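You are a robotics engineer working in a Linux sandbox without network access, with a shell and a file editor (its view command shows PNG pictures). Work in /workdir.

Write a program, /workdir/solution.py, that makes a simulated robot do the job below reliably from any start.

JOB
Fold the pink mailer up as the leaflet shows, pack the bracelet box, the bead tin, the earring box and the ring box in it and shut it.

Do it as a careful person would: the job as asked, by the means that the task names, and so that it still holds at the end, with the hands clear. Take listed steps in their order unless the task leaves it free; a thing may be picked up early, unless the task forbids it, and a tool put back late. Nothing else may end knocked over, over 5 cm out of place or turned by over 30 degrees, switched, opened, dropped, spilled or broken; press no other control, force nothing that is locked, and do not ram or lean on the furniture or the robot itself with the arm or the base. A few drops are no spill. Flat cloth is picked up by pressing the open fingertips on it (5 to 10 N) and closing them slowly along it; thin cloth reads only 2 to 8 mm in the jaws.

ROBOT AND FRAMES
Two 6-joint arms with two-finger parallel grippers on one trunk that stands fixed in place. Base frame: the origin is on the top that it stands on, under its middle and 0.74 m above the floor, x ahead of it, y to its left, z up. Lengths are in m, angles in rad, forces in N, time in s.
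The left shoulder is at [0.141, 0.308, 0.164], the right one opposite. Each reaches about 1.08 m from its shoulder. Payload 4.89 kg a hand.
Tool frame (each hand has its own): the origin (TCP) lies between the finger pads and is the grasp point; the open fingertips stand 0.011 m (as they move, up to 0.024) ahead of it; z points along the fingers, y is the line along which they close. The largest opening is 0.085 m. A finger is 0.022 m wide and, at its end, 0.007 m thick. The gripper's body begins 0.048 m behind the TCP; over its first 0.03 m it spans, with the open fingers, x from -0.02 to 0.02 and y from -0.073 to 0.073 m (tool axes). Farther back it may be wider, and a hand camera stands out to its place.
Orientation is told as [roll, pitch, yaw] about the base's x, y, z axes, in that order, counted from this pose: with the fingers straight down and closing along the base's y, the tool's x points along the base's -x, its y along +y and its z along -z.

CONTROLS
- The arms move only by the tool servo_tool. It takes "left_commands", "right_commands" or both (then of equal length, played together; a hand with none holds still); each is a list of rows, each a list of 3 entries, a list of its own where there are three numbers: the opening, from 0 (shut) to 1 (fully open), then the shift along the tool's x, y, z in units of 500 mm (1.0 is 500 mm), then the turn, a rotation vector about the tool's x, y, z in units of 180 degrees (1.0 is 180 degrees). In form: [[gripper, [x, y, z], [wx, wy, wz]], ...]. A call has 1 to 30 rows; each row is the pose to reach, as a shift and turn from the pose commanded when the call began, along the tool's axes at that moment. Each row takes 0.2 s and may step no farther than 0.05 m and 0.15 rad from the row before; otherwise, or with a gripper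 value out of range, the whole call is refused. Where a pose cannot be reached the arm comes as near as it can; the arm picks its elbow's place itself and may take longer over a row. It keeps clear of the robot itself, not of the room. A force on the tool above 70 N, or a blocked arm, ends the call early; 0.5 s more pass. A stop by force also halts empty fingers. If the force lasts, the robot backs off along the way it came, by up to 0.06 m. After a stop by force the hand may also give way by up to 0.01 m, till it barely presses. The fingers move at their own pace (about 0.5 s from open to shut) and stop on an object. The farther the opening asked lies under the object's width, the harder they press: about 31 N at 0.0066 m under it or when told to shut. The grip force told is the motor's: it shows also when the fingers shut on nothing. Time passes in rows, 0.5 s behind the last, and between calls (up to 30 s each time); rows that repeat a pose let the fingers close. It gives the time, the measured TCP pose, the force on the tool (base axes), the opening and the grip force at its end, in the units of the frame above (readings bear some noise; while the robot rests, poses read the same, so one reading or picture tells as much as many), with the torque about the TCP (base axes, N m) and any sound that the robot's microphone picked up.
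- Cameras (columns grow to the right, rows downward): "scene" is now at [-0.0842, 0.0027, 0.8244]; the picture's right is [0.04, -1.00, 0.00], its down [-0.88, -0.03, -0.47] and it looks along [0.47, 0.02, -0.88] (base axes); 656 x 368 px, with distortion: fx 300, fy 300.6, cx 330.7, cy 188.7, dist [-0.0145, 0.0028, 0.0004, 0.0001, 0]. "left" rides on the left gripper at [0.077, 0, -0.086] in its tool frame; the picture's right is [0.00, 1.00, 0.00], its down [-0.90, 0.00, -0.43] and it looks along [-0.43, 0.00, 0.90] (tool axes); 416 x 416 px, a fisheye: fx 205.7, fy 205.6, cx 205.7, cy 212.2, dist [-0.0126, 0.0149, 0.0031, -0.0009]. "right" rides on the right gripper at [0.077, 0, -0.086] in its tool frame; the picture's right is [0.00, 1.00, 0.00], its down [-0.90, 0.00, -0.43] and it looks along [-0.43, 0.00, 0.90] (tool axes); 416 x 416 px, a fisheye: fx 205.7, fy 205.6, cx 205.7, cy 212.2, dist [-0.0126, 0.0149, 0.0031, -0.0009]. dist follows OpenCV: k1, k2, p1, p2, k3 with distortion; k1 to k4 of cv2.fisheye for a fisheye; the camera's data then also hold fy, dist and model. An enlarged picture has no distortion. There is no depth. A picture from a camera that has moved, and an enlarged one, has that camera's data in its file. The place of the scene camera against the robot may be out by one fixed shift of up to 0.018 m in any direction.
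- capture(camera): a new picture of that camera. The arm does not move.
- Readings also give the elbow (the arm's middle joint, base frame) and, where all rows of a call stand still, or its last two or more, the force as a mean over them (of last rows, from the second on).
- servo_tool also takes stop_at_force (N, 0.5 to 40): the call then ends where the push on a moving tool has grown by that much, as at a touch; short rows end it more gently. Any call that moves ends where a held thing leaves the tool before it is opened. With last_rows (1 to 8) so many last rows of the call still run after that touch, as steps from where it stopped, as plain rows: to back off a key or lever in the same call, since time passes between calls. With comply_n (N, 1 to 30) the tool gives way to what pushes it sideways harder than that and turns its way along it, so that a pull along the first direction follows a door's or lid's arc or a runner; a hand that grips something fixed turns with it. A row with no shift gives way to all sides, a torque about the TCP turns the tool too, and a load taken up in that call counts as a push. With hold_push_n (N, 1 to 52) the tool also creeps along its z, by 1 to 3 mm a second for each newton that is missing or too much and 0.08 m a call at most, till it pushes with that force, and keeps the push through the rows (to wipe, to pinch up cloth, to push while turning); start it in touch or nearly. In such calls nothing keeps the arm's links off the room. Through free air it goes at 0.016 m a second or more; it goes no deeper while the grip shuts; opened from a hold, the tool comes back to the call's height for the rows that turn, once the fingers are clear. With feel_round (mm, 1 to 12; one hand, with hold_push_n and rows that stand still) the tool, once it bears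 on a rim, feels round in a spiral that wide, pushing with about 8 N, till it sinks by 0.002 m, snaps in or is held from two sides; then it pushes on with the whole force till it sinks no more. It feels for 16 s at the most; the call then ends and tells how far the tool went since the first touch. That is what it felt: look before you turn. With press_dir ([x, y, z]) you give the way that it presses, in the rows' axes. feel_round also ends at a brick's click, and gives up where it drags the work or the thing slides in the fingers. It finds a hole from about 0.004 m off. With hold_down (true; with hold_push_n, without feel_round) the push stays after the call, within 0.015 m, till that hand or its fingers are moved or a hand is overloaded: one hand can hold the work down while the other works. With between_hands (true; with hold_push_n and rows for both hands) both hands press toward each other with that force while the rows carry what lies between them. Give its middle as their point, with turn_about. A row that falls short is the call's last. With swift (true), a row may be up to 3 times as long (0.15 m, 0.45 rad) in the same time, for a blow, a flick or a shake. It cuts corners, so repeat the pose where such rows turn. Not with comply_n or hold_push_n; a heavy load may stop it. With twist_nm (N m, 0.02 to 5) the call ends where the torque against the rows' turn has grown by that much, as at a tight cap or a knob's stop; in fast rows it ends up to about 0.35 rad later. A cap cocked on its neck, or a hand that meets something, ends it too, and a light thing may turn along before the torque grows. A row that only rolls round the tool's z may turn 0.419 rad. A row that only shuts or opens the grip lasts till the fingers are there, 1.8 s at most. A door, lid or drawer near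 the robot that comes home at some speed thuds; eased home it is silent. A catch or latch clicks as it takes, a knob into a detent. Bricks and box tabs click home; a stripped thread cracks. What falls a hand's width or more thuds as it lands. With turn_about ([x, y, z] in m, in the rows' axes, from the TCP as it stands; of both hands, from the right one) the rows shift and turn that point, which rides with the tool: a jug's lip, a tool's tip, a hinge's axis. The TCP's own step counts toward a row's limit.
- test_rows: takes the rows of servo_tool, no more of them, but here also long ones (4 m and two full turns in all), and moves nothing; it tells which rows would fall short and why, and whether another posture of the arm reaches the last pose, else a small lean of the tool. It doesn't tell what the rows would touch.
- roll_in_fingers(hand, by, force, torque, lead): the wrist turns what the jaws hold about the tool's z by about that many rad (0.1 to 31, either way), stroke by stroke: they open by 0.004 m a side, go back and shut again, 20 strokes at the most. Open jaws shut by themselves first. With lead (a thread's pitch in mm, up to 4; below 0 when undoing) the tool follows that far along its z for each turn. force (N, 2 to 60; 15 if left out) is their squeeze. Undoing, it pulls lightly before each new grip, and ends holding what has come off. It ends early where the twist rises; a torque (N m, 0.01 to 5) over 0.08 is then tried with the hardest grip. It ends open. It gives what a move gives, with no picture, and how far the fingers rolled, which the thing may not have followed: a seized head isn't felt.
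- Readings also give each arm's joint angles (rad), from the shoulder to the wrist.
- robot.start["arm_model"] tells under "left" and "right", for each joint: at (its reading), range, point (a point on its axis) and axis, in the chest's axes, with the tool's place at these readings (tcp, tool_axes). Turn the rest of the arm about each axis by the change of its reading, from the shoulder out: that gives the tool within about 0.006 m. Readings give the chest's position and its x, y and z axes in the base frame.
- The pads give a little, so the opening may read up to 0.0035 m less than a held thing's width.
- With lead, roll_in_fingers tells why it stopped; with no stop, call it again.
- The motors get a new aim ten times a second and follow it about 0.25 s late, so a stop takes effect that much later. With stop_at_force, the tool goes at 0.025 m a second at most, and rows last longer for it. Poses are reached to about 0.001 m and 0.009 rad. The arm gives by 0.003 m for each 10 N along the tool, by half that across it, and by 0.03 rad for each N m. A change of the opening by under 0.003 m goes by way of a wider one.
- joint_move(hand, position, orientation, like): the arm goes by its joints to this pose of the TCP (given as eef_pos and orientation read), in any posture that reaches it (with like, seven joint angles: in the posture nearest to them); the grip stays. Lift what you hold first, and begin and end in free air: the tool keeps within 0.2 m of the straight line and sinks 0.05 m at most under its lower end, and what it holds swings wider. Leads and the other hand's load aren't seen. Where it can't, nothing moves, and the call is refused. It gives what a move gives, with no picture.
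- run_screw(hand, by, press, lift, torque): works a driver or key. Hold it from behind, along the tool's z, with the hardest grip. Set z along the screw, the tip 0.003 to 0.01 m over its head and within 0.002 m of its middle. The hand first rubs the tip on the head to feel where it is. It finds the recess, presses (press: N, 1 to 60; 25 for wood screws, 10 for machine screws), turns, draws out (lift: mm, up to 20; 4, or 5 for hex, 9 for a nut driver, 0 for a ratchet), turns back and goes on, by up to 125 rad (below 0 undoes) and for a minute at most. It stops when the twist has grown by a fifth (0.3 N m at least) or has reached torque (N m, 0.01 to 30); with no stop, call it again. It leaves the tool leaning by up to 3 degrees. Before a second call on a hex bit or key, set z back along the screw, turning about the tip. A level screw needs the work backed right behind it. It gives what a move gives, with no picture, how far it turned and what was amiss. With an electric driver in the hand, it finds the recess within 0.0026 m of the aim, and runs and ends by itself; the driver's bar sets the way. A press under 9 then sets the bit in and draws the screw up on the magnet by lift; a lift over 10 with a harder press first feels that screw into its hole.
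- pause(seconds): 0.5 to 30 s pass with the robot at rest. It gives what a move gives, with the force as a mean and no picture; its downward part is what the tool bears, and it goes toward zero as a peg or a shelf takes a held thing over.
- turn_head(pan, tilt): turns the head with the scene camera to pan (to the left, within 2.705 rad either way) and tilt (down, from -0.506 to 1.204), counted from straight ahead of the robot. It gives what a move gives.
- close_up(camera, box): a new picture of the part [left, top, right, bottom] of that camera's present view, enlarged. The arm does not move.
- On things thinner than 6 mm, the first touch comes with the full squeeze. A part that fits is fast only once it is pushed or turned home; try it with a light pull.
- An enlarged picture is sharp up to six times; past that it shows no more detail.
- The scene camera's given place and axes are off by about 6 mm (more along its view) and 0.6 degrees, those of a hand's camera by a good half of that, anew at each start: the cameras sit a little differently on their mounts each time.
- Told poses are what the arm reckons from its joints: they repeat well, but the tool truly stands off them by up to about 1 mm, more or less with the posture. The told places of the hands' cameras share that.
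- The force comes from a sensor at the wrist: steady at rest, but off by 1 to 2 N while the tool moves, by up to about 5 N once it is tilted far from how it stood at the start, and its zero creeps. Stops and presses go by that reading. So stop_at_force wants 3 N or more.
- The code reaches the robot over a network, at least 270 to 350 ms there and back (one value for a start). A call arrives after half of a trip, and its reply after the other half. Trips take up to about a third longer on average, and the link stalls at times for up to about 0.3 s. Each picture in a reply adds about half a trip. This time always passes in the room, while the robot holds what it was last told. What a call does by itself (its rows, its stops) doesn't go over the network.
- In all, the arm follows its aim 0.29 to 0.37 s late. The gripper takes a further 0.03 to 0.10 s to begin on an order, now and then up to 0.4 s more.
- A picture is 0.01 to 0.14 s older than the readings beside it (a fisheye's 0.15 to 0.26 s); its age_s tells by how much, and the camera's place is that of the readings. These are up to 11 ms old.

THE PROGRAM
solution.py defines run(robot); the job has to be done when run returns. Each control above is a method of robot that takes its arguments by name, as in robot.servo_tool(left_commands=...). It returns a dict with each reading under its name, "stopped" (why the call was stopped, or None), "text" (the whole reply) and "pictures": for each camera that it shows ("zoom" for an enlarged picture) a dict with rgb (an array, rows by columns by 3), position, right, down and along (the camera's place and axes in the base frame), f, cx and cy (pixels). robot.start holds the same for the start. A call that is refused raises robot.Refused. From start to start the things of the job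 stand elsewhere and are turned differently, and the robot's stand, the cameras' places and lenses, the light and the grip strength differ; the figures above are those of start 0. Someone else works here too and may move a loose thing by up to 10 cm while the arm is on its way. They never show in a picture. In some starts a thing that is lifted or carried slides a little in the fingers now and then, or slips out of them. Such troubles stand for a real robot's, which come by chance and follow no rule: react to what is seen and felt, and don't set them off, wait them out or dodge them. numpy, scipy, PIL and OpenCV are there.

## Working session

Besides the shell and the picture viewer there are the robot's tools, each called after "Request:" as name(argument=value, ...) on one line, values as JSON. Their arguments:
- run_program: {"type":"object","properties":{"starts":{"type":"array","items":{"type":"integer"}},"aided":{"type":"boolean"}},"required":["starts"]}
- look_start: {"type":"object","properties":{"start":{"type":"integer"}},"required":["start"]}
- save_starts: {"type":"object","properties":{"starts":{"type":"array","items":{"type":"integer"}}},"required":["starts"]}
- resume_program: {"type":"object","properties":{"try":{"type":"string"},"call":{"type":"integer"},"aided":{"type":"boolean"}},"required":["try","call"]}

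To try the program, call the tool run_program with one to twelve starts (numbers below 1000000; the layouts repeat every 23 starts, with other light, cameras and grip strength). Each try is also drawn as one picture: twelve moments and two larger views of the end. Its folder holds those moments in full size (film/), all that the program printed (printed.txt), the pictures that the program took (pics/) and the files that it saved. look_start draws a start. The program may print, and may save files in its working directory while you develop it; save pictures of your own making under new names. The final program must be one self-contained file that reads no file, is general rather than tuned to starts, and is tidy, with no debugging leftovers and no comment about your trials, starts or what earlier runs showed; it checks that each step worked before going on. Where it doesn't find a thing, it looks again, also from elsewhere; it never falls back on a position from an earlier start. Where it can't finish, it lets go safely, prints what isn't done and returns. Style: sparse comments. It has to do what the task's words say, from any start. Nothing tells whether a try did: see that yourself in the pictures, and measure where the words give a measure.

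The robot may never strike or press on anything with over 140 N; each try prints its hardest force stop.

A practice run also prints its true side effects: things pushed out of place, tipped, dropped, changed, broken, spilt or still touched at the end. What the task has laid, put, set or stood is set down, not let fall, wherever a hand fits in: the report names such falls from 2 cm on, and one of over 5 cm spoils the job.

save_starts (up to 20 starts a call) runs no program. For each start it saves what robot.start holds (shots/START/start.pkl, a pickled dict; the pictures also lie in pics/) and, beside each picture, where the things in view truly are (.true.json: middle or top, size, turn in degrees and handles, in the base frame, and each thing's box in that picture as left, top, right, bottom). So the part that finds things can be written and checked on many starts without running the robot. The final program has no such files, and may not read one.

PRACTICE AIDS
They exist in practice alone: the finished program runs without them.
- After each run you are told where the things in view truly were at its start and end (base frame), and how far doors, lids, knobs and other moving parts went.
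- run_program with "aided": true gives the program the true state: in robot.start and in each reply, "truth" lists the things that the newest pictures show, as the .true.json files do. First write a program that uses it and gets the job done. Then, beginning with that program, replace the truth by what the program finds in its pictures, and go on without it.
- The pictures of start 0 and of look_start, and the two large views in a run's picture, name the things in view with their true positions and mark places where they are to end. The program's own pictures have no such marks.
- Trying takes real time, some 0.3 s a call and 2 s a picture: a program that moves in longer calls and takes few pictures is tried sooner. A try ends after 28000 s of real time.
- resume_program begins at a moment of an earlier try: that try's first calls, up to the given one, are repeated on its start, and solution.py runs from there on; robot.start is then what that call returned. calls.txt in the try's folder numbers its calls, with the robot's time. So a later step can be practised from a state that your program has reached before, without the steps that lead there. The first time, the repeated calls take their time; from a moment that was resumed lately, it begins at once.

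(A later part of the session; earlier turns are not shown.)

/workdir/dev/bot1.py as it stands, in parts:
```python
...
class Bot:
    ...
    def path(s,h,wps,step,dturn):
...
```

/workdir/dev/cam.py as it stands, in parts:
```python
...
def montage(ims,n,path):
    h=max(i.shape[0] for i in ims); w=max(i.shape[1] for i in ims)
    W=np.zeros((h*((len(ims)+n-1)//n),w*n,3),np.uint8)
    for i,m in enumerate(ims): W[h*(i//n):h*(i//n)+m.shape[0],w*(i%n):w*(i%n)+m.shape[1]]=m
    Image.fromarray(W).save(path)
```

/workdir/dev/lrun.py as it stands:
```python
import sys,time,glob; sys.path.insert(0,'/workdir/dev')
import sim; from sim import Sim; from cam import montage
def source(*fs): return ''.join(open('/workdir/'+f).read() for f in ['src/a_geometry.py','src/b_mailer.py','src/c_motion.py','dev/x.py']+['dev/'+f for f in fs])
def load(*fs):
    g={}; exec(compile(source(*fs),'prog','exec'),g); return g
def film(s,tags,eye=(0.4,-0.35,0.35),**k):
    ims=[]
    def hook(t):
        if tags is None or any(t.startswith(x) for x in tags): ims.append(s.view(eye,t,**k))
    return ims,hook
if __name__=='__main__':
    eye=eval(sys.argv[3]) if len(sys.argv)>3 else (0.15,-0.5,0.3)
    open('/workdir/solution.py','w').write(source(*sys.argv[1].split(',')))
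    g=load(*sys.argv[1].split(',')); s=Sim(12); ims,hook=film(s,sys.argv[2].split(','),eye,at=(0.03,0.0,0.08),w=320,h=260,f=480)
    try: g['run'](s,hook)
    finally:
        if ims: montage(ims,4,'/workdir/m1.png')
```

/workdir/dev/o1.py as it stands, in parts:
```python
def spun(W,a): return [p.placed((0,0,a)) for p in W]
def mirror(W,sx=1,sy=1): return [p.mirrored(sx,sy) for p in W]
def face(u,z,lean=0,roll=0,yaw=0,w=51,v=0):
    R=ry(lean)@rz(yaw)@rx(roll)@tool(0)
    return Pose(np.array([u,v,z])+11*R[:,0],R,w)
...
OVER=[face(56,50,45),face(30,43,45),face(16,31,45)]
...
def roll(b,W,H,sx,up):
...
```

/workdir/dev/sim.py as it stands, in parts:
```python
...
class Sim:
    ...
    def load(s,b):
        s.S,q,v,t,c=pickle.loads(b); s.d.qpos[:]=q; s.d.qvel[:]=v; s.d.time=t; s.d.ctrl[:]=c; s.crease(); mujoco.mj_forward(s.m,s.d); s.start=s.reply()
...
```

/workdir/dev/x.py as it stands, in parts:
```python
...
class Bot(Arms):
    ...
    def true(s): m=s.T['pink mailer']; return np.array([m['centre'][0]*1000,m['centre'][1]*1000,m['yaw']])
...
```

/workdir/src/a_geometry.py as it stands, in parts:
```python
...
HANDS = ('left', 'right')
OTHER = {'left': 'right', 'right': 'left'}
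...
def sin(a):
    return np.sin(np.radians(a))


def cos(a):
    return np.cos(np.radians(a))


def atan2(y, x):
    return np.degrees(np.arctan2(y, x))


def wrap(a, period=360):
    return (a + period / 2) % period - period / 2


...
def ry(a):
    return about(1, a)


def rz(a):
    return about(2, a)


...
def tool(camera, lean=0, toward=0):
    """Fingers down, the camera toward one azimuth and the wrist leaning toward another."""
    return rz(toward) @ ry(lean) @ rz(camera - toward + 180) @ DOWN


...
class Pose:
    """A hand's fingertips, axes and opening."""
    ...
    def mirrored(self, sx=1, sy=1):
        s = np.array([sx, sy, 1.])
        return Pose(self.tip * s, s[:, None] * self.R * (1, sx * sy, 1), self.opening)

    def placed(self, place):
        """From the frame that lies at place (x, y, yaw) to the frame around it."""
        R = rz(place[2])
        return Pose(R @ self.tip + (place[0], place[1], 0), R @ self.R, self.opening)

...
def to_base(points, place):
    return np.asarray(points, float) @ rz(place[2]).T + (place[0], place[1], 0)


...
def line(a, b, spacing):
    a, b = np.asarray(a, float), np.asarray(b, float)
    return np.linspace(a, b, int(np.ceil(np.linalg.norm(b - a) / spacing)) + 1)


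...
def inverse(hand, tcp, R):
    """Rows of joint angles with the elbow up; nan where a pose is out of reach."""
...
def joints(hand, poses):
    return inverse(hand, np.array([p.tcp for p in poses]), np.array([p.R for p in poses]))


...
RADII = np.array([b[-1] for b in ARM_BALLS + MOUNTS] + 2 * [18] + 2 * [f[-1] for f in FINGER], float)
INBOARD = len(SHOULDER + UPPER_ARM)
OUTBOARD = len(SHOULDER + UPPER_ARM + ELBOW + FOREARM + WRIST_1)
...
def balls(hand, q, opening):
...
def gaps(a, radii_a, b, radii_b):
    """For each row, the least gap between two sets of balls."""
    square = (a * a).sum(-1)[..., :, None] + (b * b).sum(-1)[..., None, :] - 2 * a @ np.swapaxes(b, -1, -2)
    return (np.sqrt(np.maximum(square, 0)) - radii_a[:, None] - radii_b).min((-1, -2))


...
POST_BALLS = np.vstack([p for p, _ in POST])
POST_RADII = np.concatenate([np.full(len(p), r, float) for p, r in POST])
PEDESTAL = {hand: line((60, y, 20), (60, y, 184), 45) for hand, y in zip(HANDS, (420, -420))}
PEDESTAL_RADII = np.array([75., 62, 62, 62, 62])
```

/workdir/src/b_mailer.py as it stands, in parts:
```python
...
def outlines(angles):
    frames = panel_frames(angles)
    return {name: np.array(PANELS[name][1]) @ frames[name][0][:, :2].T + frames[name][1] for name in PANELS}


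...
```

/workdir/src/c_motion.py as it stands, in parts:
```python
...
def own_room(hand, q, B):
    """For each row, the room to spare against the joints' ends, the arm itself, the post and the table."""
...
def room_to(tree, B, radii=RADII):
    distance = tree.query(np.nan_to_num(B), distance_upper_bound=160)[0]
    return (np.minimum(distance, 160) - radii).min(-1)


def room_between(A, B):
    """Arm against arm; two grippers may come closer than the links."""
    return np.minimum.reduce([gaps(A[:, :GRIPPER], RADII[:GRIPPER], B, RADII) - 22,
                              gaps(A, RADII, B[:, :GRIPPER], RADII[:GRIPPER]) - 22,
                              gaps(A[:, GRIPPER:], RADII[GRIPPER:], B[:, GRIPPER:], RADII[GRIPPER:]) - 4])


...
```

View /workdir/start0/pics/000_scene.png

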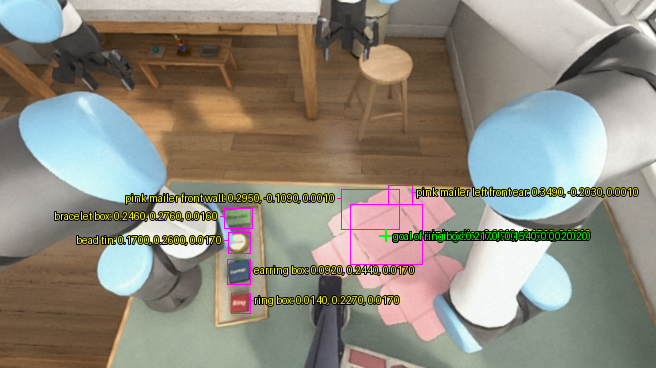

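```bash
cd /workdir; ls runs/019_start12 runs/018_start12; cat runs/019_start12/log.txt | cut -c1-220; tail -n 5 runs/019_start12/calls.txt; cat shots/12/pics/000_scene.true.json | python3 -c "
import json,sys
d=json.load(sys.stdin)
print({k:v for k,v in d.items() if k!='things'})
for t in d['things']: print(t)
" | cut -c1-330
```

```text
runs/018_start12:
calls.txt
film
film.png
log.txt
pics
printed.txt
solution.py
states.pkl

runs/019_start12:
calls.txt
film
film.png
log.txt
pics
printed.txt
solution.py
states.pkl
1 to hold t2/2 [0 0 1 0]   | r[  0  40 110] F[ 0.3 -0.1  0.1]
2 hold t4/4 [0 0 1 0]   | r[ 0 40  6] F[ 0.5 -0.1  0. ]
3 press t7/6 [-2 -1 1 0]   | r[ 0 40  2] F[-0.7  3.5 14.9]
5 above t15/19 [-2 -1 1 0]   | l[   1 -138   60] F[ 0.5 -0.5 -0.9]
6 down t16/21 [-2 -1 1 0]   | l[   0 -139    3] F[-0.2  0.2  0.6]
7 low t18/23 [-2 -1 1 0]   | l[   1 -132    0] F[0.4 0.3 0.6]
8 feel t19/25 [-2 -1 1 0]   | l[   1 -131    0] F[0.5 0.8 0.2]
9 feel t20/27 [-2 -1 1 0]   | l[   1 -131    0] F[0.4 0.2 0.2]
10 feel t21/28 [-2 -1 1 0]   | l[   1 -131    0] F[ 0.8 -1.6  0.1]
edge 118.18471281883103
11 lift t25/34 [-2 -1 1 0]  fw=45 | l[   0 -109   32] F[ 0.4 -3.6 -0.2]
12 over t29/41 [-2 -1 1 0]  fw=147 lfe=-20 rfe=-20 | l[  0 -26  23] F[  0.6 -12.1   8.7]
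14 off t33/47 [-2 -1 1 0]  fw=77 lfe=-6 rfe=-6 | l[   1 -129   95] F[ 0.3  0.1 -0.3]
    > stopped in row 4 (left hand): the held thing left the tool; the commanded pose is now the measured one
15 up t34/48 [-2 -1 1 0]   | r[  0  40 110] F[-0.1  0.3 -0.3]
16 park t37/50 [-2 -1 1 0]   | r[-274 -118  330] F[ 0.2 -0.4 -0.6]
17 to grab t41/54 [-2 -1 1 0]   | l[  0 -78 108] F[-0.1 -0.2  0.3]
18 straddle t42/55 [-2 -1 1 0]   | l[  0 -61  27] F[-0.2 -0.1  0.5]
19 pinch t45/59 [-2 1 1 0]   | l[  0 -60  27] F[ 0.4 -0.   0.4]
20 carry t46/63 [-22 -42 1 -3]   | l[ -23 -103   27] F[0.2 0.7 1. ]
true [ 290. -152.   90.] aim (290, -150, 90)
21 let go t49/65 [-2 -0 1 0]   | l[  0 -80 115] F[-0.7  0.7 -0.3]
22 to hold t53/69 [0 0 1 0]   | l[  0 -30 110] F[-0.   0.4  1.3]
23 hold t54/71 [0 0 1 0]   | l[  1 -29   6] F[-0.2 -0.4  0.9]
24 press t56/74 [0 0 1 0]   | l[  0 -29   4] F[ 2.1  3.6 17.3]
25 above t60/80 [0 0 1 0]   | r[  0 307  60] F[0.2 0.2 0.6]
26 down t62/84 [0 0 1 0]   | r[ -1 307   3] F[ 0.2 -0.7  0.4]
27 low t63/87 [0 0 1 0]   | r[ -1 300   0] F[-0.6  1.5  2.3]
28 feel t64/89 [0 0 1 0]   | r[ -1 300   0] F[-0.6  1.5  2.2]
29 feel t66/90 [0 0 1 0]   | r[ -1 298   0] F[-0.6  0.7  0.6]
30 feel t67/93 [0 0 1 0]   | r[ -1 298   0] F[-0.2  0.1  0. ]
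31 feel t68/95 [0 0 1 0]   | r[  0 297   0] F[-0.1  0.4 -0.1]
32 feel t69/96 [0 0 1 0]   | r[ -1 296   0] F[0.7 2.7 0.4]
edge 283.34000000000003
33 catch t72/101 [0 -1 1 0]   | r[  1 295   3] F[-0.2  4.1  0. ]
34 raise t77/110 [0 -2 1 0]  bw=62 l=12 tf=4 | r[  1 134 193] F[-0.2  1.   0.6]
35 slide t80/115 [0 -2 1 0]  bw=32 l=44 tf=1 | r[  0 137 108] F[ 0.4 -0.5  3.2]
36 swing t82/119 [0 -2 1 0]  bw=71 l=57 | r[  0  27 127] F[-0.1  0.3  2.5]
37 slide2 t86/127 [0 -2 1 0]  bw=38 l=34 | r[  0 115  41] F[-0.   0.3  3.1]
    > right hand out of reach, approached as far as the arm can: row 15 (row 15: the arm would meet the robot's body; short by 0.009 m and 0.0 rad)
FAILED a move fell short: out of reach
33 71.9 s servo_tool
34 77.1 s servo_tool
35 79.5 s servo_tool
36 82.2 s servo_tool
37 86.2 s servo_tool
{'time_s': 0.0}
{'name': 'pink mailer', 'centre': [0.247, -0.132, 0.001], 'size': [0.171, 0.112, 0.002], 'yaw': 93.0, 'tilt': 0, 'foot_top_z': [0.0, 0.002], 'box': [392, 203, 464, 262]}
{'name': 'bracelet box', 'centre': [0.273, 0.222, 0.016], 'size': [0.077, 0.047, 0.02], 'yaw': -104.0, 'tilt': 0, 'foot_top_z': [0.006, 0.026], 'box': [295, 161, 327, 190]}
{'name': 'pink mailer inside', 'top': [0.243, -0.133, 0.002], 'size': [0.132, 0.086], 'yaw': 93.0}
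{'name': 'bead tin', 'centre': [0.198, 0.238, 0.017], 'size': [0.056, 0.056, 0.022], 'yaw': -107.0, 'tilt': 0, 'foot_top_z': [0.006, 0.028], 'box': [284, 185, 304, 207]}
{'name': 'earring box', 'centre': [0.12, 0.255, 0.017], 'size': [0.052, 0.052, 0.022], 'yaw': -98.0, 'tilt': 0, 'foot_top_z': [0.006, 0.028], 'box': [262, 205, 289, 232]}
{'name': 'ring box', 'centre': [0.042, 0.273, 0.017], 'size': [0.042, 0.042, 0.021], 'yaw': -106.0, 'tilt': 0, 'foot_top_z': [0.006, 0.027], 'box': [245, 231, 269, 254]}
{'name': 'pink mailer right front ear', 'centre': [0.327, -0.02, 0.001], 'handles': [[0.323, -0.001, 0.001]], 'moves': 'turns', 'axis': [1.0, 0.05, 0.0], 'pivot': [0.331, -0.045, 0.001], 'now': -0.0, 'shut_open': [90.0, 0.0], 'box': [386, 182, 409, 203]}
{'name': 'pink mailer front wall', 'centre': [0.334, -0.128, 0.001], 'moves': 'turns', 'axis': [0.05, -1.0, 0.0], 'pivot': [0.303, -0.13, 0.001], 'now': 0.0, 'shut_open': [90.0, 0.0], 'box': [404, 185, 467, 222]}
{'name': 'pink mailer right outer wall', 'centre': [0.242, -0.016, 0.001], 'moves': 'turns', 'axis': [1.0, 0.05, 0.0], 'pivot': [0.243, -0.047, 0.001], 'now': -0.0, 'shut_open': [90.0, 0.0], 'box': [370, 195, 403, 240]}
{'name': 'pink mailer right wall top', 'centre': [0.24, 0.018, 0.001], 'moves': 'turns', 'axis': [1.0, 0.05, 0.0], 'pivot': [0.24, 0.015, 0.001], 'now': 0.0, 'shut_open': [90.0, 0.0], 'box': [368, 196, 380, 232]}
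{'name': 'pink mailer left front ear', 'centre': [0.338, -0.236, 0.001], 'handles': [[0.335, -0.256, 0.001]], 'moves': 'turns', 'axis': [-1.0, -0.05, 0.0], 'pivot': [0.339, -0.212, 0.001], 'now': -0.0, 'shut_open': [90.0, 0.0], 'box': [464, 203, 484, 227]}
{'name': 'pink mailer right inner wall', 'centre': [0.239, 0.051, 0.001], 'handles': [[0.238, 0.073, 0.001]], 'moves': 'turns', 'axis': [1.0, 0.05, 0.0], 'pivot': [0.24, 0.02, 0.001], 'now': 0.0, 'shut_open': [90.0, 0.0], 'box': [347, 190, 379, 231]}
{'name': 'pink mailer left outer wall', 'centre': [0.253, -0.249, 0.001], 'moves': 'turns', 'axis': [-1.0, -0.05, 0.0], 'pivot': [0.251, -0.218, 0.001], 'now': -0.0, 'shut_open': [90.0, 0.0], 'box': [457, 223, 488, 270]}
{'name': 'pink mailer right back ear', 'centre': [0.157, -0.028, 0.001], 'handles': [[0.16, -0.009, 0.001]], 'moves': 'turns', 'axis': [1.0, 0.05, 0.0], 'pivot': [0.156, -0.053, 0.001], 'now': 0.0, 'shut_open': [90.0, 0.0], 'box': [370, 235, 393, 262]}
{'name': 'pink mailer back wall', 'centre': [0.16, -0.137, 0.001], 'moves': 'turns', 'axis': [-0.05, 1.0, 0.0], 'pivot': [0.191, -0.135, 0.001], 'now': -0.0, 'shut_open': [90.0, 0.0], 'box': [387, 240, 456, 285]}
{'name': 'pink mailer left wall top', 'centre': [0.255, -0.283, 0.001], 'moves': 'turns', 'axis': [-1.0, -0.05, 0.0], 'pivot': [0.254, -0.28, 0.001], 'now': 0.0, 'shut_open': [90.0, 0.0], 'box': [482, 230, 489, 270]}
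```

```bash
cd /workdir; python3 -c "
import json
for s in (1,12,5,0):
  seen={}
  for c in ('scene','left','right'):
    for t in json.load(open(f'shots/{s}/pics/000_{c}.true.json'))['things']:
        if not t['name'].startswith('pink') : seen[t['name']]=t
  for n,t in seen.items():
    if 'box' not in n and 'tin' not in n: print(s,t)
import sys; sys.path.insert(0,'dev')
from cam import *
ims=[load(f'shots/{s}/pics/000_scene.png')['rgb'] for s in (1,5,12,4)]
montage(ims,2,'m1.png')
"
```

```text
1 {'name': 'purple beaded t-shirt', 'centre': [0.584, -0.201, 0.034], 'corners': [[0.485, -0.147, 0.006], [0.634, -0.315, 0.011], [0.68, -0.259, 0.036], [0.514, -0.103, 0.004]], 'top_z': 0.117, 'own_corners': [[0.505, -0.209, 0.001], [0.576, -0.197, 0.001], [0.633, -0.298, 0.001], [0.53, -0.125, 0.001]], 'lies_open': 0.2, 'neck': [0.671, -0.225, 0.008], 'box': [236, 123, 351, 242]}
1 {'name': 'mailer leaflet', 'centre': [0.494, 0.173, 0.133], 'size': [0.3, 0.193, 0.265], 'yaw': -79.0, 'tilt': 0, 'foot_top_z': [0.0, 0.265], 'box': [365, 94, 442, 206]}
1 {'name': 'order tray', 'centre': [0.25, -0.19, 0.006], 'size': [0.13, 0.32, 0.012], 'yaw': 98.0, 'tilt': 0, 'foot_top_z': [0.0, 0.012], 'box': [262, -20, 388, 114]}
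5 {'name': 'mailer leaflet', 'centre': [0.49, 0.128, 0.133], 'size': [0.3, 0.193, 0.265], 'yaw': -101.0, 'tilt': 0, 'foot_top_z': [0.0, 0.265], 'box': [395, 140, 442, 231]}
5 {'name': 'purple beaded t-shirt', 'centre': [0.584, -0.201, 0.034], 'corners': [[0.485, -0.147, 0.006], [0.634, -0.315, 0.011], [0.68, -0.259, 0.036], [0.514, -0.103, 0.004]], 'top_z': 0.117, 'own_corners': [[0.505, -0.209, 0.001], [0.576, -0.197, 0.001], [0.633, -0.298, 0.001], [0.53, -0.125, 0.001]], 'lies_open': 0.2, 'neck': [0.671, -0.225, 0.008], 'box': [321, 183, 401, 274]}
```

View /workdir/m1.png

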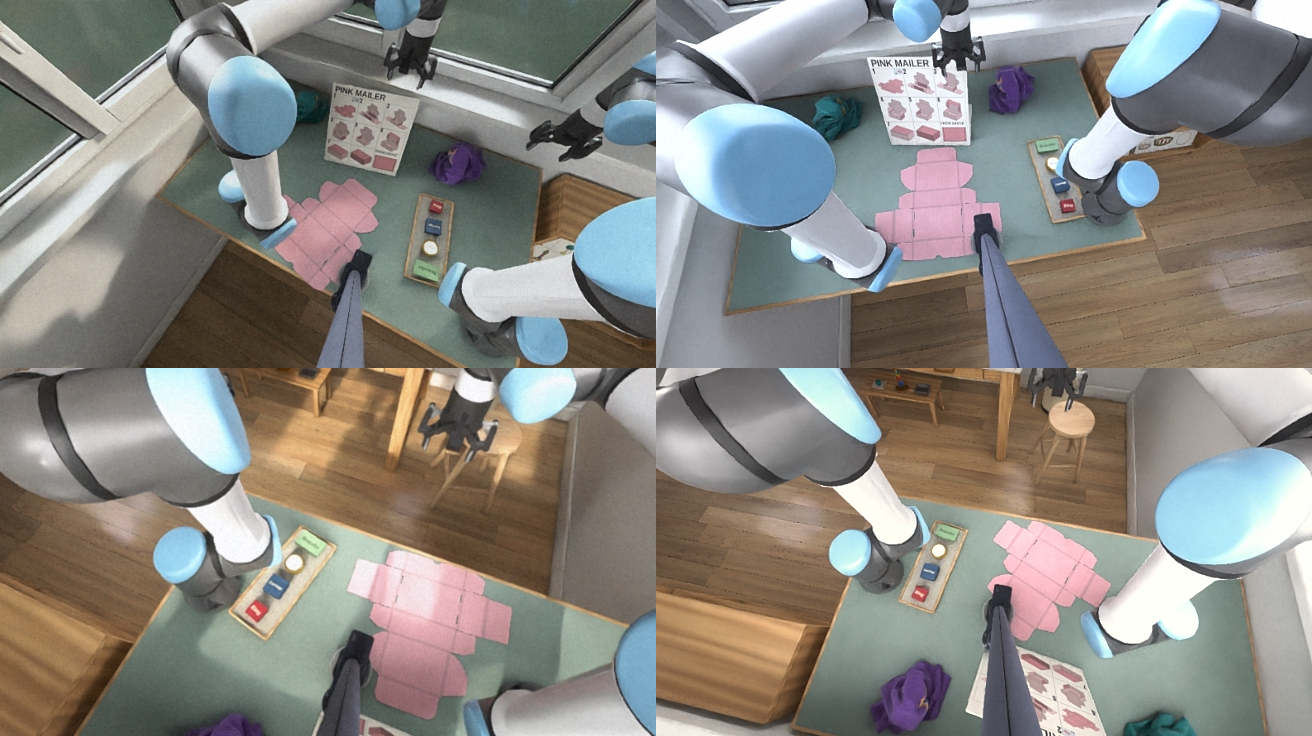

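```bash
cd /workdir; cat > dev/fm.py <<'EOF'
import sys,json,time; sys.path.insert(0,'/workdir/dev')
from lrun import load
g=load('o1.py'); globals().update(g)
def truth(s):
    T={}
    for c in ('scene','left','right'):
        for t in json.load(open(f'/workdir/shots/{s}/pics/000_{c}.true.json'))['things']: T[t['name']]=t
    return T
def world(T):
    m=T['pink mailer']; place=np.array([m['centre'][0]*1e3,m['centre'][1]*1e3,m['yaw']]); A=place[1]>0
    a,b=[np.array(T[n]['centre'])*1e3 for n in ('bracelet box','ring box')]; c=(a+b)/2; tray=(c[0],c[1],atan2(*(b-a)[1::-1]))
    G=lambda *r:np.stack(np.meshgrid(*r),-1).reshape(-1,len(r))
    P=[to_base(G(np.linspace(-160,160,33),np.linspace(-65,65,14),[12]),tray),to_base(G(np.linspace(-145,145,30),np.linspace(-38,38,8),[28]),tray)]
    if 'mailer leaflet' in T: l=T['mailer leaflet']; lp=(l['centre'][0]*1e3,l['centre'][1]*1e3,l['yaw'])
    else: lp=(-200,-140,90)
    U=G(np.linspace(-150,150,31),np.linspace(0,1,30)); P.append(to_base(np.c_[U[:,0],-96+U[:,1]*150,265*U[:,1]],lp))
    if A: P.append(G(np.linspace(490,680,12),np.linspace(-315,-100,12),[30,100]))
    return place,np.vstack(P),((-70,680) if A else (-370,380))
def spread(poses,places):
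    R=rz(places[:,2])[:,None]; t=np.array([p.tcp for p in poses]); Q=np.array([p.R for p in poses])
    return ((R@t[...,None])[...,0]+(places*[1,1,0])[:,None]).reshape(-1,3),(R@Q).reshape(-1,3,3),np.tile([p.opening for p in poses],len(places))
def arm(hand,poses,places,tree):
    t,R,w=spread(poses,places); q=inverse(hand,t,R); B=balls(hand,q,w)
    r=np.minimum(own_room(hand,q,B),room_to(tree,B[:,OUTBOARD:],RADII[OUTBOARD:])-10).reshape(len(places),-1).min(1)
    jump=np.abs(np.diff(q.reshape(len(places),-1,6),axis=1)).max((1,2),initial=0)>150
    return np.where(jump,-999,r),B.reshape(len(places),len(poses),-1,3)
def card_room(pts,places,tree):
    P=(rz(places[:,2])[:,None]@pts[...,None])[...,0]+(places*[1,1,0])[:,None]
    r=np.minimum(tree.query(P,distance_upper_bound=100)[0],100).min(1)-15
    fix=np.vstack([POST_BALLS[:12],*PEDESTAL.values()]); fr=np.r_[POST_RADII[:12],PEDESTAL_RADII,PEDESTAL_RADII]
    return np.minimum(r,gaps(P,np.zeros(len(pts)),fix,fr)-3)
def corners(*A): return np.vstack([o for a in A for o in outlines(a).values()])
arc=lambda c,r,a,t:face(c+r*cos(a),r*sin(a),t)
UP={'front':75,'back':75,'lid':8}
S={}
S['front']=(spun([face(128,3),face(100,45,25),OVER[0],OVER[2]],-90),[Pose((0,40,0),tool(c,l,90),50) for c in (90,50,130) for l in (0,20)],corners({},{'front':90}))
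S['back']=(spun([face(296,3),arc(56,212,45,25),arc(56,212,104,30),face(215,90,45),face(160,14,45),face(96,34,45),OVER[2]],90),[Pose((0,-30,0),tool(-90,15,-90),50)],corners({'front':75},{'front':75,'back':45},{'front':75,'back':90},{'front':75,'back':130}))
for sx in (1,-1):
    R=tool(0,40,0); R2=tool(-35,30,-35)
    Wk=[face(225,3),arc(86,112,24,45),arc(86,97,100,42),Pose((150,95,25),R),Pose((150,-95,25),R),Pose((58,24,17),R2),Pose((58,24,17),R2).mirrored(1,-1)]
    S['side%+d'%sx]=(mirror(Wk,sx),mirror([Pose((-25,0,0),tool(c,l,t),30) for c,l,t in ((180,15,180),(-135,20,-135),(-90,20,-135))],sx),corners(UP,{**UP,('outer',sx):60}))
def feasible(name,places,W,tree):
    work,holds,pts=S[name]; r,B=arm(W,work,places,tree); out=np.full(len(places),-999.); k=np.flatnonzero(r>0)
    if len(k)==0: return out
    for h in holds:
        rh,BH=arm(OTHER[W],[h],places[k],tree); out[k]=np.maximum(out[k],np.minimum.reduce([r[k],rh,np.nan_to_num(room_between(np.nan_to_num(B[k]).swapaxes(2,2).reshape(-1,len(RADII),3),np.repeat(BH[:,0],len(work),0)),nan=-999).reshape(len(k),-1).min(1)]))
    return out
if __name__=='__main__':
  for s in map(int,sys.argv[1:]):
    place,P,(x0,x1)=world(truth(s)); tree=cKDTree(P); print('start',s,place)
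    print(' front in place',[(W,round(float(feasible('front',place[None],W,tree)[0]))) for W in HANDS])
    G=np.stack(np.meshgrid(np.arange(max(x0+70,0),min(x1-70,500),25.),np.arange(-300,301,25.),np.arange(-180,180,15.)),-1).reshape(-1,3)
    for name in ('back','side+1','side-1'):
        c=card_room(S[name][2],G,tree); K=G[c>0]
        for W in HANDS:
            r=np.minimum(feasible(name,K,W,tree),c[c>0]); ok=np.flatnonzero(r>0)
            cost=np.hypot(*(K[ok,:2]-place[:2]).T)+2*np.abs(wrap(K[ok,2]-place[2]))
            print(' ',name,W,'%d/%d'%(len(ok),len(K)),'yaws',dict(zip(*[x.astype(int).tolist() for x in np.unique(wrap(K[ok,2]-round(place[2]/15)*15),return_counts=True)])),'near',[(*K[ok[i]].astype(int).tolist(),int(r[ok[i]])) for i in np.argsort(cost)[:1]])
EOF
time python3 dev/fm.py 12 4 1 7 2>&1 | cut -c1-330
```

```text
start 12 [ 247. -132.   93.]
 front in place [('left', 33), ('right', 3)]
  back left 83/884 yaws {-180: 26, -165: 16, -150: 13, -135: 8, -120: 2, -105: 1, -90: 1, -75: 3, -60: 1, 165: 12} near [(300, -200, 30, 2)]
  back right 205/884 yaws {-180: 16, -165: 2, 90: 3, 105: 38, 120: 53, 135: 45, 150: 28, 165: 20} near [(250, -125, -165, 2)]
  side+1 left 205/1726 yaws {-105: 4, -90: 28, -75: 36, -60: 40, -45: 26, -30: 22, -15: 22, 0: 19, 15: 6, 75: 2} near [(250, -175, 90, 3)]
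  side+1 right 116/1726 yaws {-150: 20, -135: 34, -120: 30, -105: 24, -90: 8} near [(250, -100, -15, 2)]
  side-1 left 236/1725 yaws {-180: 3, -165: 6, 75: 8, 90: 50, 105: 54, 120: 60, 135: 39, 150: 12, 165: 4} near [(250, -125, -180, 32)]
  side-1 right 114/1725 yaws {30: 20, 45: 33, 60: 29, 75: 24, 90: 8} near [(275, -125, 120, 9)]
start 4 [ 216. -151.   66.]
 front in place [('left', 31), ('right', 9)]
  back left 98/920 yaws {-165: 16, -150: 26, -135: 18, -120: 15, -105: 11, -90: 3, -75: 3, -60: 2, -45: 3, -30: 1} near [(300, -200, 30, 2)]
  back right 228/920 yaws {-180: 33, -165: 24, -150: 16, -135: 4, 45: 1, 120: 3, 135: 40, 150: 55, 165: 52} near [(300, -50, 105, 2)]
  side+1 left 230/1742 yaws {-75: 4, -60: 28, -45: 38, -30: 45, -15: 37, 0: 26, 15: 25, 30: 19, 45: 6, 105: 2} near [(225, -150, 75, 1)]
  side+1 right 113/1742 yaws {-135: 1, -120: 20, -105: 34, -90: 27, -75: 22, -60: 9} near [(225, -150, -30, 16)]
  side-1 left 257/1741 yaws {-180: 16, -165: 7, -150: 3, -135: 6, 105: 8, 120: 50, 135: 55, 150: 63, 165: 49} near [(200, -175, 165, 7)]
  side-1 right 112/1741 yaws {45: 1, 60: 20, 75: 33, 90: 27, 105: 22, 120: 9} near [(225, -150, 135, 2)]
start 1 [  56.  175. -106.]
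 front in place [('left', -999), ('right', -999)]
  back left 0/226 yaws {} near []
  back right 0/226 yaws {} near []
  side+1 left 6/1327 yaws {-90: 3, -75: 2, 135: 1} near [(50, 150, -180, 1)]
  side+1 right 64/1327 yaws {0: 4, 15: 3, 60: 9, 75: 15, 90: 21, 105: 12} near [(50, 150, -45, 6)]
  side-1 left 7/1337 yaws {-45: 1, -30: 1, 0: 2, 105: 3} near [(50, 150, 0, 3)]
  side-1 right 44/1337 yaws {-180: 3, -165: 16, -150: 4, -105: 3, -90: 7, -75: 11} near [(50, 150, -180, 12)]
start 7 [ 43. 153. -78.]
 front in place [('left', 11), ('right', -999)]
  back left 0/119 yaws {} near []
  back right 0/119 yaws {} near []
  side+1 left 5/954 yaws {-120: 3, -105: 2} near [(50, 150, -180, 1)]
  side+1 right 27/954 yaws {-15: 2, 0: 1, 45: 6, 60: 11, 75: 7} near [(50, 150, -30, 5)]
  side-1 left 3/950 yaws {75: 3} near [(50, 150, 0, 3)]
  side-1 right 18/950 yaws {-180: 1, -120: 4, -105: 9, 165: 4} near [(25, 150, -180, 1)]
real	0m47.476s
user	0m38.963s
sys	0m8.623s
```

```bash
cd /workdir; python3 -c "
import pickle,numpy as np
s=pickle.load(open('shots/1/start.pkl','rb'))
for h in ('left','right'):
    m=s['arm_model'][h]
    print(h,type(m), m.keys() if isinstance(m,dict) else '')
    for j in (m['joints'] if 'joints' in m else m): print('  ',j)
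"; cat dev/cal.py; cat dev/kin.py | head -60
```

```text
left <class 'dict'> dict_keys(['at', 'range', 'point', 'axis', 'slides', 'tcp', 'tool_axes'])
   at
   range
   point
   axis
   slides
   tcp
   tool_axes
right <class 'dict'> dict_keys(['at', 'range', 'point', 'axis', 'slides', 'tcp', 'tool_axes'])
   at
   range
   point
   axis
   slides
   tcp
   tool_axes
import pickle
def run(robot):
    rng=np.random.default_rng(0); out=[]; r=robot.start
    def cur(h): return np.array(r[h+'_eef_pos'])*1000,Rotation.from_euler('xyz',r[h+'_orientation']).as_matrix()@DOWN
    def rows(h,P):
        p,R=cur(h); return [[0.0,(R.T@(q.tcp-p)/500).tolist(),(rotvec(R.T@q.R)/np.pi).tolist()] for q in P]
    def now(h): p,R=cur(h); return inverse(h,p[None],R[None])[0]
    def goto(h,P):
        nonlocal r
        a=now(h); b=joints(h,[P])[0]; L=forward(h,np.linspace(a,b,41)[1:],0)
        for i in range(0,40,20): r=robot.servo_tool(**{h+'_commands':rows(h,L[i:i+20])})
    def parts(h,q):
        B=balls(h,q,0); o=balls(OTHER[h],now(OTHER[h])[None],0)
        return np.stack([gaps(B[:,OUTBOARD-5:],RADII[OUTBOARD-5:],B[:,:INBOARD],RADII[:INBOARD]),gaps(B[:,OUTBOARD-5:],RADII[OUTBOARD-5:],PEDESTAL[h],PEDESTAL_RADII),gaps(B,RADII,POST_BALLS,POST_RADII),gaps(B,RADII,o,RADII)],-1)
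    def probe(h,k,n):
        done=0
        while done<n:
            P=Pose((rng.uniform(-100,420),rng.uniform(-400,100) if k<3 else rng.uniform(-300,100),rng.uniform(0,120)),tool(rng.uniform(0,360),rng.choice([0,25,45]),rng.uniform(0,360)),0)
            q=joints(h,[P])
            if not ((q>JOINT_MIN+2)&(q<JOINT_MAX-1)).all(): continue
            g=parts(h,q)[0]
            if not (-8<g[k]<45 and g.argmin()==k): continue
            Q=np.linspace(now(h),q[0],13)[1:]
            if parts(h,Q).min()<g[k]-1: continue
            try: t=robot.test_rows(**{h+'_commands':rows(h,forward(h,Q,0))})['text']
            except robot.Refused as e: t='refused '+str(e)
            out.append((h,k,q[0],now(OTHER[h]),g,t)); done+=1
    goto('right',Pose((400,-330,300),tool(180)))
    probe('right',0,50); probe('right',2,50)
    goto('left',Pose((400,250,300),tool(180)))
    probe('left',2,50)
    goto('right',Pose((250,-160,20),tool(180)))
    probe('left',3,80)
    pickle.dump(out,open('cal.pkl','wb'))
import numpy as np, cv2
from scipy.spatial.transform import Rotation as Rot

HANDS = ('left', 'right')
DOWN = np.diag([-1., 1., -1.])
X, Y, Z = np.eye(3)
MIRROR = np.diag([1., -1., 1.])
ARM_BASE = np.array([0.06, -0.42, 0.164])
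TOOL_ZERO = np.array([[-1., 0, 0], [0, 0, 1], [0, 1, 0]])
Q_MIN = np.array([-2.967, -1.658, 0.035, -1.152, -2.967, -3.054])
Q_MAX = np.array([2.967, 1.955, 2.862, 4.765, 2.967, 3.054])


def rx(a):
    c, s = np.cos(a), np.sin(a)
    return np.array([[1, 0, 0], [0, c, -s], [0, s, c]])


def ry(a):
    c, s = np.cos(a), np.sin(a)
    return np.array([[c, 0, s], [0, 1, 0], [-s, 0, c]])


def rz(a):
    c, s = np.cos(a), np.sin(a)
    return np.array([[c, -s, 0], [s, c, 0], [0, 0, 1]])


def wrap(a):
    return (a + np.pi) % (2 * np.pi) - np.pi


def frame(z, x):
    z = np.asarray(z, float) / np.linalg.norm(z)
    x = np.asarray(x, float) - z * np.dot(x, z)
    x /= np.linalg.norm(x)
    return np.column_stack([x, np.cross(z, x), z])


def arm_chain(hand, q):
    """Frames of the six links and the tool pose; the left arm mirrors the right."""
    R1 = rz(q[0])
    R2 = R1 @ ry(q[1])
    R3 = R2 @ ry(q[2])
    R4 = R3 @ ry(-q[3])
    R5 = R4 @ rx(-q[4])
    R6 = R5 @ ry(q[5]) @ TOOL_ZERO
    shoulder = ARM_BASE + 0.138 * R1[:, 1]
    elbow = ARM_BASE + 0.007 * R1[:, 1] + 0.425 * R2[:, 2]
    wrist1 = elbow + 0.392 * R3[:, 2] + 0.127 * R1[:, 1]
    wrist2 = wrist1 + 0.1 * R4[:, 0]
    points = [ARM_BASE, shoulder, elbow, wrist1, wrist2, wrist2 + 0.242 * R6[:, 2]]
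    frames = [R1, R2, R3, R4, R5, R6]
    if hand == 'left':
        return [MIRROR @ p for p in points], [MIRROR @ R @ MIRROR for R in frames]
    return points, frames


def forward(hand, q):
    points, frames = arm_chain(hand, q)
```

```bash
cd /workdir; cat > dev/f2.py <<'EOF'
import sys; sys.path.insert(0,'/workdir/dev')
from fm import *
def why(h,P,place):
    q=joints(h,[p.placed(place) for p in P]); B=balls(h,q,np.array([p.opening for p in P])); o,r=B[:,OUTBOARD-5:],RADII[OUTBOARD-5:]
    for a,*x in zip(q,gaps(o,r,B[:,:INBOARD],RADII[:INBOARD])-30,gaps(o,r,PEDESTAL[h],PEDESTAL_RADII)-28,gaps(B,RADII,POST_BALLS,POST_RADII)-16): print('   ',h,np.round(a),np.round(x))
if __name__=='__main__':
  for s in (1,7,17):
    place,P,_=world(truth(s)); print(s,place)
    why('left',S['front'][0],place); why('right',S['front'][1],place)
EOF
python3 dev/f2.py
```

```text
1 [  56.  175. -106.]
    left [ 91. -20. 159. 139.  90.  75.] [ -7.   5. 106.]
    left [111. -15. 153. 135. 115.  96.] [ 32.  49. 110.]
    left [118.  -3. 153. 139. 134. 106.] [31. 52. 92.]
    left [109.   4. 159. 160. 135.  94.] [-5. 15. 72.]
    right [ 73.  27. 108. 135.  90. -91.] [230. 342.   3.]
    right [  64.   27.  111.  134.   70. -100.] [222. 328.  57.]
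    right [ 73.  27. 108. 135.  90. -51.] [230. 342.   3.]
    right [ 64.  27. 111. 134.  70. -60.] [222. 328.  57.]
    right [  73.   27.  108.  135.   90. -131.] [230. 342.   3.]
    right [  64.   27.  111.  134.   70. -140.] [222. 328.  57.]
7 [ 43. 153. -78.]
    left [ 94.  -2. 148. 145.  90. 106.] [65. 89. 17.]
    left [107.   0. 137. 125. 112. 121.] [123. 161.  23.]
    left [110.   8. 134. 114. 127. 132.] [138. 156.  17.]
    left [105.   8. 140. 124. 129. 126.] [106. 134.  15.]
    right [  75.   27.  109.  136.   90. -117.] [228. 339.  -7.]
    right [  67.   30.  103.  121.   74. -127.] [237. 370.  70.]
    right [ 75.  27. 109. 136.  90. -77.] [228. 339.  -7.]
    right [ 67.  30. 103. 121.  74. -87.] [237. 370.  64.]
    right [  75.   27.  109.  136.   90. -157.] [228. 339.  -7.]
    right [  67.   30.  103.  121.   74. -167.] [237. 370.  70.]
17 [  71.  172. -111.]
    left [ 85. -26. 162. 136.  90.  64.] [-20. -11. 112.]
    left [108. -20. 157. 138. 115.  87.] [  7.  20. 115.]
    left [115.  -5. 159. 150. 135.  96.] [-2. 16. 95.]
    left [105.   7. 164. 177. 135.  81.] [-34. -15.  74.]
    right [ 72.  27. 109. 136.  90. -87.] [227. 337.   9.]
    right [ 63.  26. 113. 136.  70. -97.] [218. 317.  56.]
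    right [ 72.  27. 109. 136.  90. -47.] [227. 337.   9.]
    right [ 63.  26. 113. 136.  70. -57.] [218. 317.  62.]
    right [  72.   27.  109.  136.   90. -127.] [227. 337.   9.]
    right [  63.   26.  113.  136.   70. -137.] [218. 317.  62.]
```

```bash
cd /workdir; cat > dev/f3.py <<'EOF'
import sys; sys.path.insert(0,'/workdir/dev')
from fm import *
import fm
def F(u,z,lean=0,cam=0,v=0,w=36): return Pose(np.array([u,v,z])+11*ry(lean)@X,tool(cam,lean,0),w)
def A(c,r,a,t,**k): return F(c+r*cos(a),r*sin(a),t,**k)
UNDER=int(sys.argv[1])
def card_room(pts,places,tree):
    P=(rz(places[:,2])[:,None]@pts[...,None])[...,0]+(places*[1,1,0])[:,None]
    r=np.minimum(tree.query(P,distance_upper_bound=100)[0],100).min(1)-12
    fix=np.vstack([POST_BALLS[:12],*PEDESTAL.values()]); fr=np.r_[POST_RADII[:12],PEDESTAL_RADII,PEDESTAL_RADII]
    hi=pts[:,2]>(3 if UNDER else -1)
    return np.minimum(r,gaps(P[:,hi],np.zeros(hi.sum()),fix,fr)-3)
def rim(*A): return np.vstack([line(a,b,45)[:-1] for x in A for n,o in outlines(x).items() if n[0]!='top' for a,b in zip(o,np.roll(o,-1,0))])
def thin(P): return P[np.unique(np.round(P/[25,25,25]+[0,0,0.4]),axis=0,return_index=True)[1]]
V={}
V['front']=([spun([F(120,3,0,c,v),F(100,45,25,c,v),F(56,50,l,c,v),F(16,31,l,c,v)],-90) for c in (0,180) for v in (0,50,-50) for l in (25,40)],[Pose((0,40,0),tool(c,l,90),40) for c in (90,40,140) for l in (5,25)],None)
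V['back']=([spun([F(287,3,0,0,v),A(56,212,45,25,v=v),A(56,212,105,25,v=v),A(56,50,100,28,v=v),A(56,50,140,28,v=v),F(130,60,28,0,v),F(170,200,28,0,v)],90) for v in (0,35,-35)],[Pose((x,-25,0),tool(-90,l,t),40) for x,l,t in ((0,18,-90),(40,28,-45),(-40,28,-135))],thin(rim({'front':75},{'front':75,'back':20},{'front':75,'back':50},{'front':75,'back':90},{'front':75,'back':130})))
for sx in (1,-1):
    R=tool(0,38,0); R2=tool(-35,25,-35)
    E=[Pose((135,110,40),R),Pose((112,30,15),R),Pose((58,24,17),R2)]
    V['side%+d'%sx]=([mirror([F(218,3,0,c),A(86,128,30,22,cam=c),A(86,100,100,25,cam=c)],sx) for c in (0,180)],mirror([Pose((-25,0,0),tool(c,l,t),30) for c,l,t in ((180,15,180),(-135,20,-135),(-90,20,-135))],sx),thin(rim(UP,{**UP,('outer',sx):25},{**UP,('outer',sx):60})))
    V['ears%+d'%sx]=([mirror(E+mirror(E,1,-1),sx)],V['side%+d'%sx][1],thin(rim(UP)))
def feas(name,places,W,tree):
    out=np.full(len(places),-999.)
    for w in V[name][0]:
        S[name]=(w,V[name][1],None); out=np.maximum(out,feasible(name,places,W,tree))
    return out
if __name__=='__main__':
  for s in map(int,sys.argv[2:]):
    place,P,(x0,x1)=world(truth(s)); tree=cKDTree(P); print('start',s,place,' front in place',[(W,round(float(feas('front',place[None],W,tree)[0]))) for W in HANDS])
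    G=np.stack(np.meshgrid(np.arange(max(x0+70,0),min(x1-70,400),25.),np.arange(-250,251,25.),np.arange(-180,180,15.)),-1).reshape(-1,3); G=G[G[:,1]*place[1]>=0]
    for name in list(V)[1:]:
        c=card_room(V[name][2],G,tree); K=G[c>0]
        for W in HANDS:
            r=np.minimum(feas(name,K,W,tree),c[c>0]); ok=np.flatnonzero(r>0)
            cost=np.hypot(*(K[ok,:2]-place[:2]).T)+2*np.abs(wrap(K[ok,2]-place[2]))
            print(' ',name,W[0],'%d/%d'%(len(ok),len(K)),' '.join('%d:%d'%x for x in zip(*np.unique(K[ok,2],return_counts=True))),'near',[(*K[ok[i]].astype(int).tolist(),int(r[ok[i]])) for i in np.argsort(cost)[:1]])
EOF
(python3 dev/f3.py 1 17 7 > /tmp/a.txt &  python3 dev/f3.py 0 17 > /tmp/b.txt; wait); cat /tmp/a.txt /tmp/b.txt | cut -c1-260
```

```text
start 17 [  71.  172. -111.]  front in place [('left', 12), ('right', -999)]
  back l 29/146 -45:1 -30:3 -15:1 60:1 75:9 90:11 105:2 120:1 near [(150, 200, -45, 6)]
  back r 6/146 -60:1 -45:4 165:1 near [(100, 150, -45, 10)]
  side+1 l 196/1004 -180:36 -165:34 -150:5 -45:1 30:6 45:21 60:29 75:20 150:14 165:30 near [(75, 175, -165, 22)]
  side+1 r 163/1004 -120:13 -105:20 -90:3 -75:1 -60:3 -45:14 -30:18 -15:27 0:28 15:19 30:13 45:4 near [(50, 150, -45, 8)]
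  ears+1 l 5/1152 60:2 75:2 165:1 near [(25, 125, 165, 1)]
  ears+1 r 50/1152 -60:1 -45:1 -30:7 -15:25 0:14 15:2 near [(75, 175, -30, 5)]
  side-1 l 178/1006 -135:9 -120:28 -105:20 -30:7 -15:27 0:34 15:34 30:17 45:2 near [(200, 175, -120, 2)]
  side-1 r 142/1006 -180:15 -165:13 -150:12 -135:11 60:13 75:32 90:25 105:7 135:4 150:2 165:8 near [(100, 175, -150, 0)]
  ears-1 l 7/1152 -120:2 -105:2 -15:1 0:2 near [(50, 150, 0, 5)]
  ears-1 r 20/1152 -180:7 -165:2 90:1 120:1 150:1 165:8 near [(75, 175, -165, 1)]
start 7 [ 43. 153. -78.]  front in place [('left', 29), ('right', -999)]
  back l 18/66 60:1 75:7 90:7 105:2 120:1 near [(50, 175, 75, 3)]
  back r 0/66  near []
  side+1 l 116/602 -180:36 -165:29 -150:1 45:4 60:5 75:2 150:10 165:29 near [(50, 150, -165, 13)]
  side+1 r 79/602 -105:1 -45:3 -30:14 -15:25 0:22 15:8 30:5 45:1 near [(25, 150, -45, 0)]
  ears+1 l 1/733 165:1 near [(25, 125, 165, 1)]
  ears+1 r 42/733 -30:5 -15:20 0:16 15:1 near [(50, 150, -30, 19)]
  side-1 l 112/603 -120:4 -105:2 -30:4 -15:26 0:34 15:29 30:13 near [(50, 150, -30, 3)]
  side-1 r 46/603 -180:13 -165:9 -150:4 -135:3 75:6 90:3 165:8 near [(50, 150, -165, 6)]
  ears-1 l 3/733 -15:1 0:2 near [(25, 125, -15, 1)]
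  ears-1 r 17/733 -180:9 -165:1 90:1 165:6 near [(50, 150, -180, 20)]
start 17 [  71.  172. -111.]  front in place [('left', 12), ('right', -999)]
  back l 8/67 -30:2 -15:1 75:1 90:3 120:1 near [(125, 100, -30, 1)]
  back r 5/67 -60:1 -45:4 near [(100, 150, -45, 10)]
  side+1 l 180/832 -180:36 -165:34 -150:5 -45:1 30:2 45:11 60:27 75:20 150:14 165:30 near [(75, 175, -165, 22)]
  side+1 r 154/832 -120:13 -105:20 -90:3 -75:1 -60:3 -45:14 -30:18 -15:27 0:28 15:19 30:6 45:2 near [(50, 150, -45, 8)]
  ears+1 l 5/840 60:2 75:2 165:1 near [(25, 125, 165, 1)]
  ears+1 r 50/840 -60:1 -45:1 -30:7 -15:25 0:14 15:2 near [(75, 175, -30, 5)]
  side-1 l 176/833 -135:8 -120:27 -105:20 -30:7 -15:27 0:34 15:34 30:17 45:2 near [(200, 175, -120, 1)]
  side-1 r 124/833 -180:15 -165:13 -150:3 -135:2 60:13 75:32 90:25 105:7 135:4 150:2 165:8 near [(75, 175, -165, 13)]
  ears-1 l 7/840 -120:2 -105:2 -15:1 0:2 near [(50, 150, 0, 5)]
  ears-1 r 20/840 -180:7 -165:2 90:1 120:1 150:1 165:8 near [(75, 175, -165, 1)]
```

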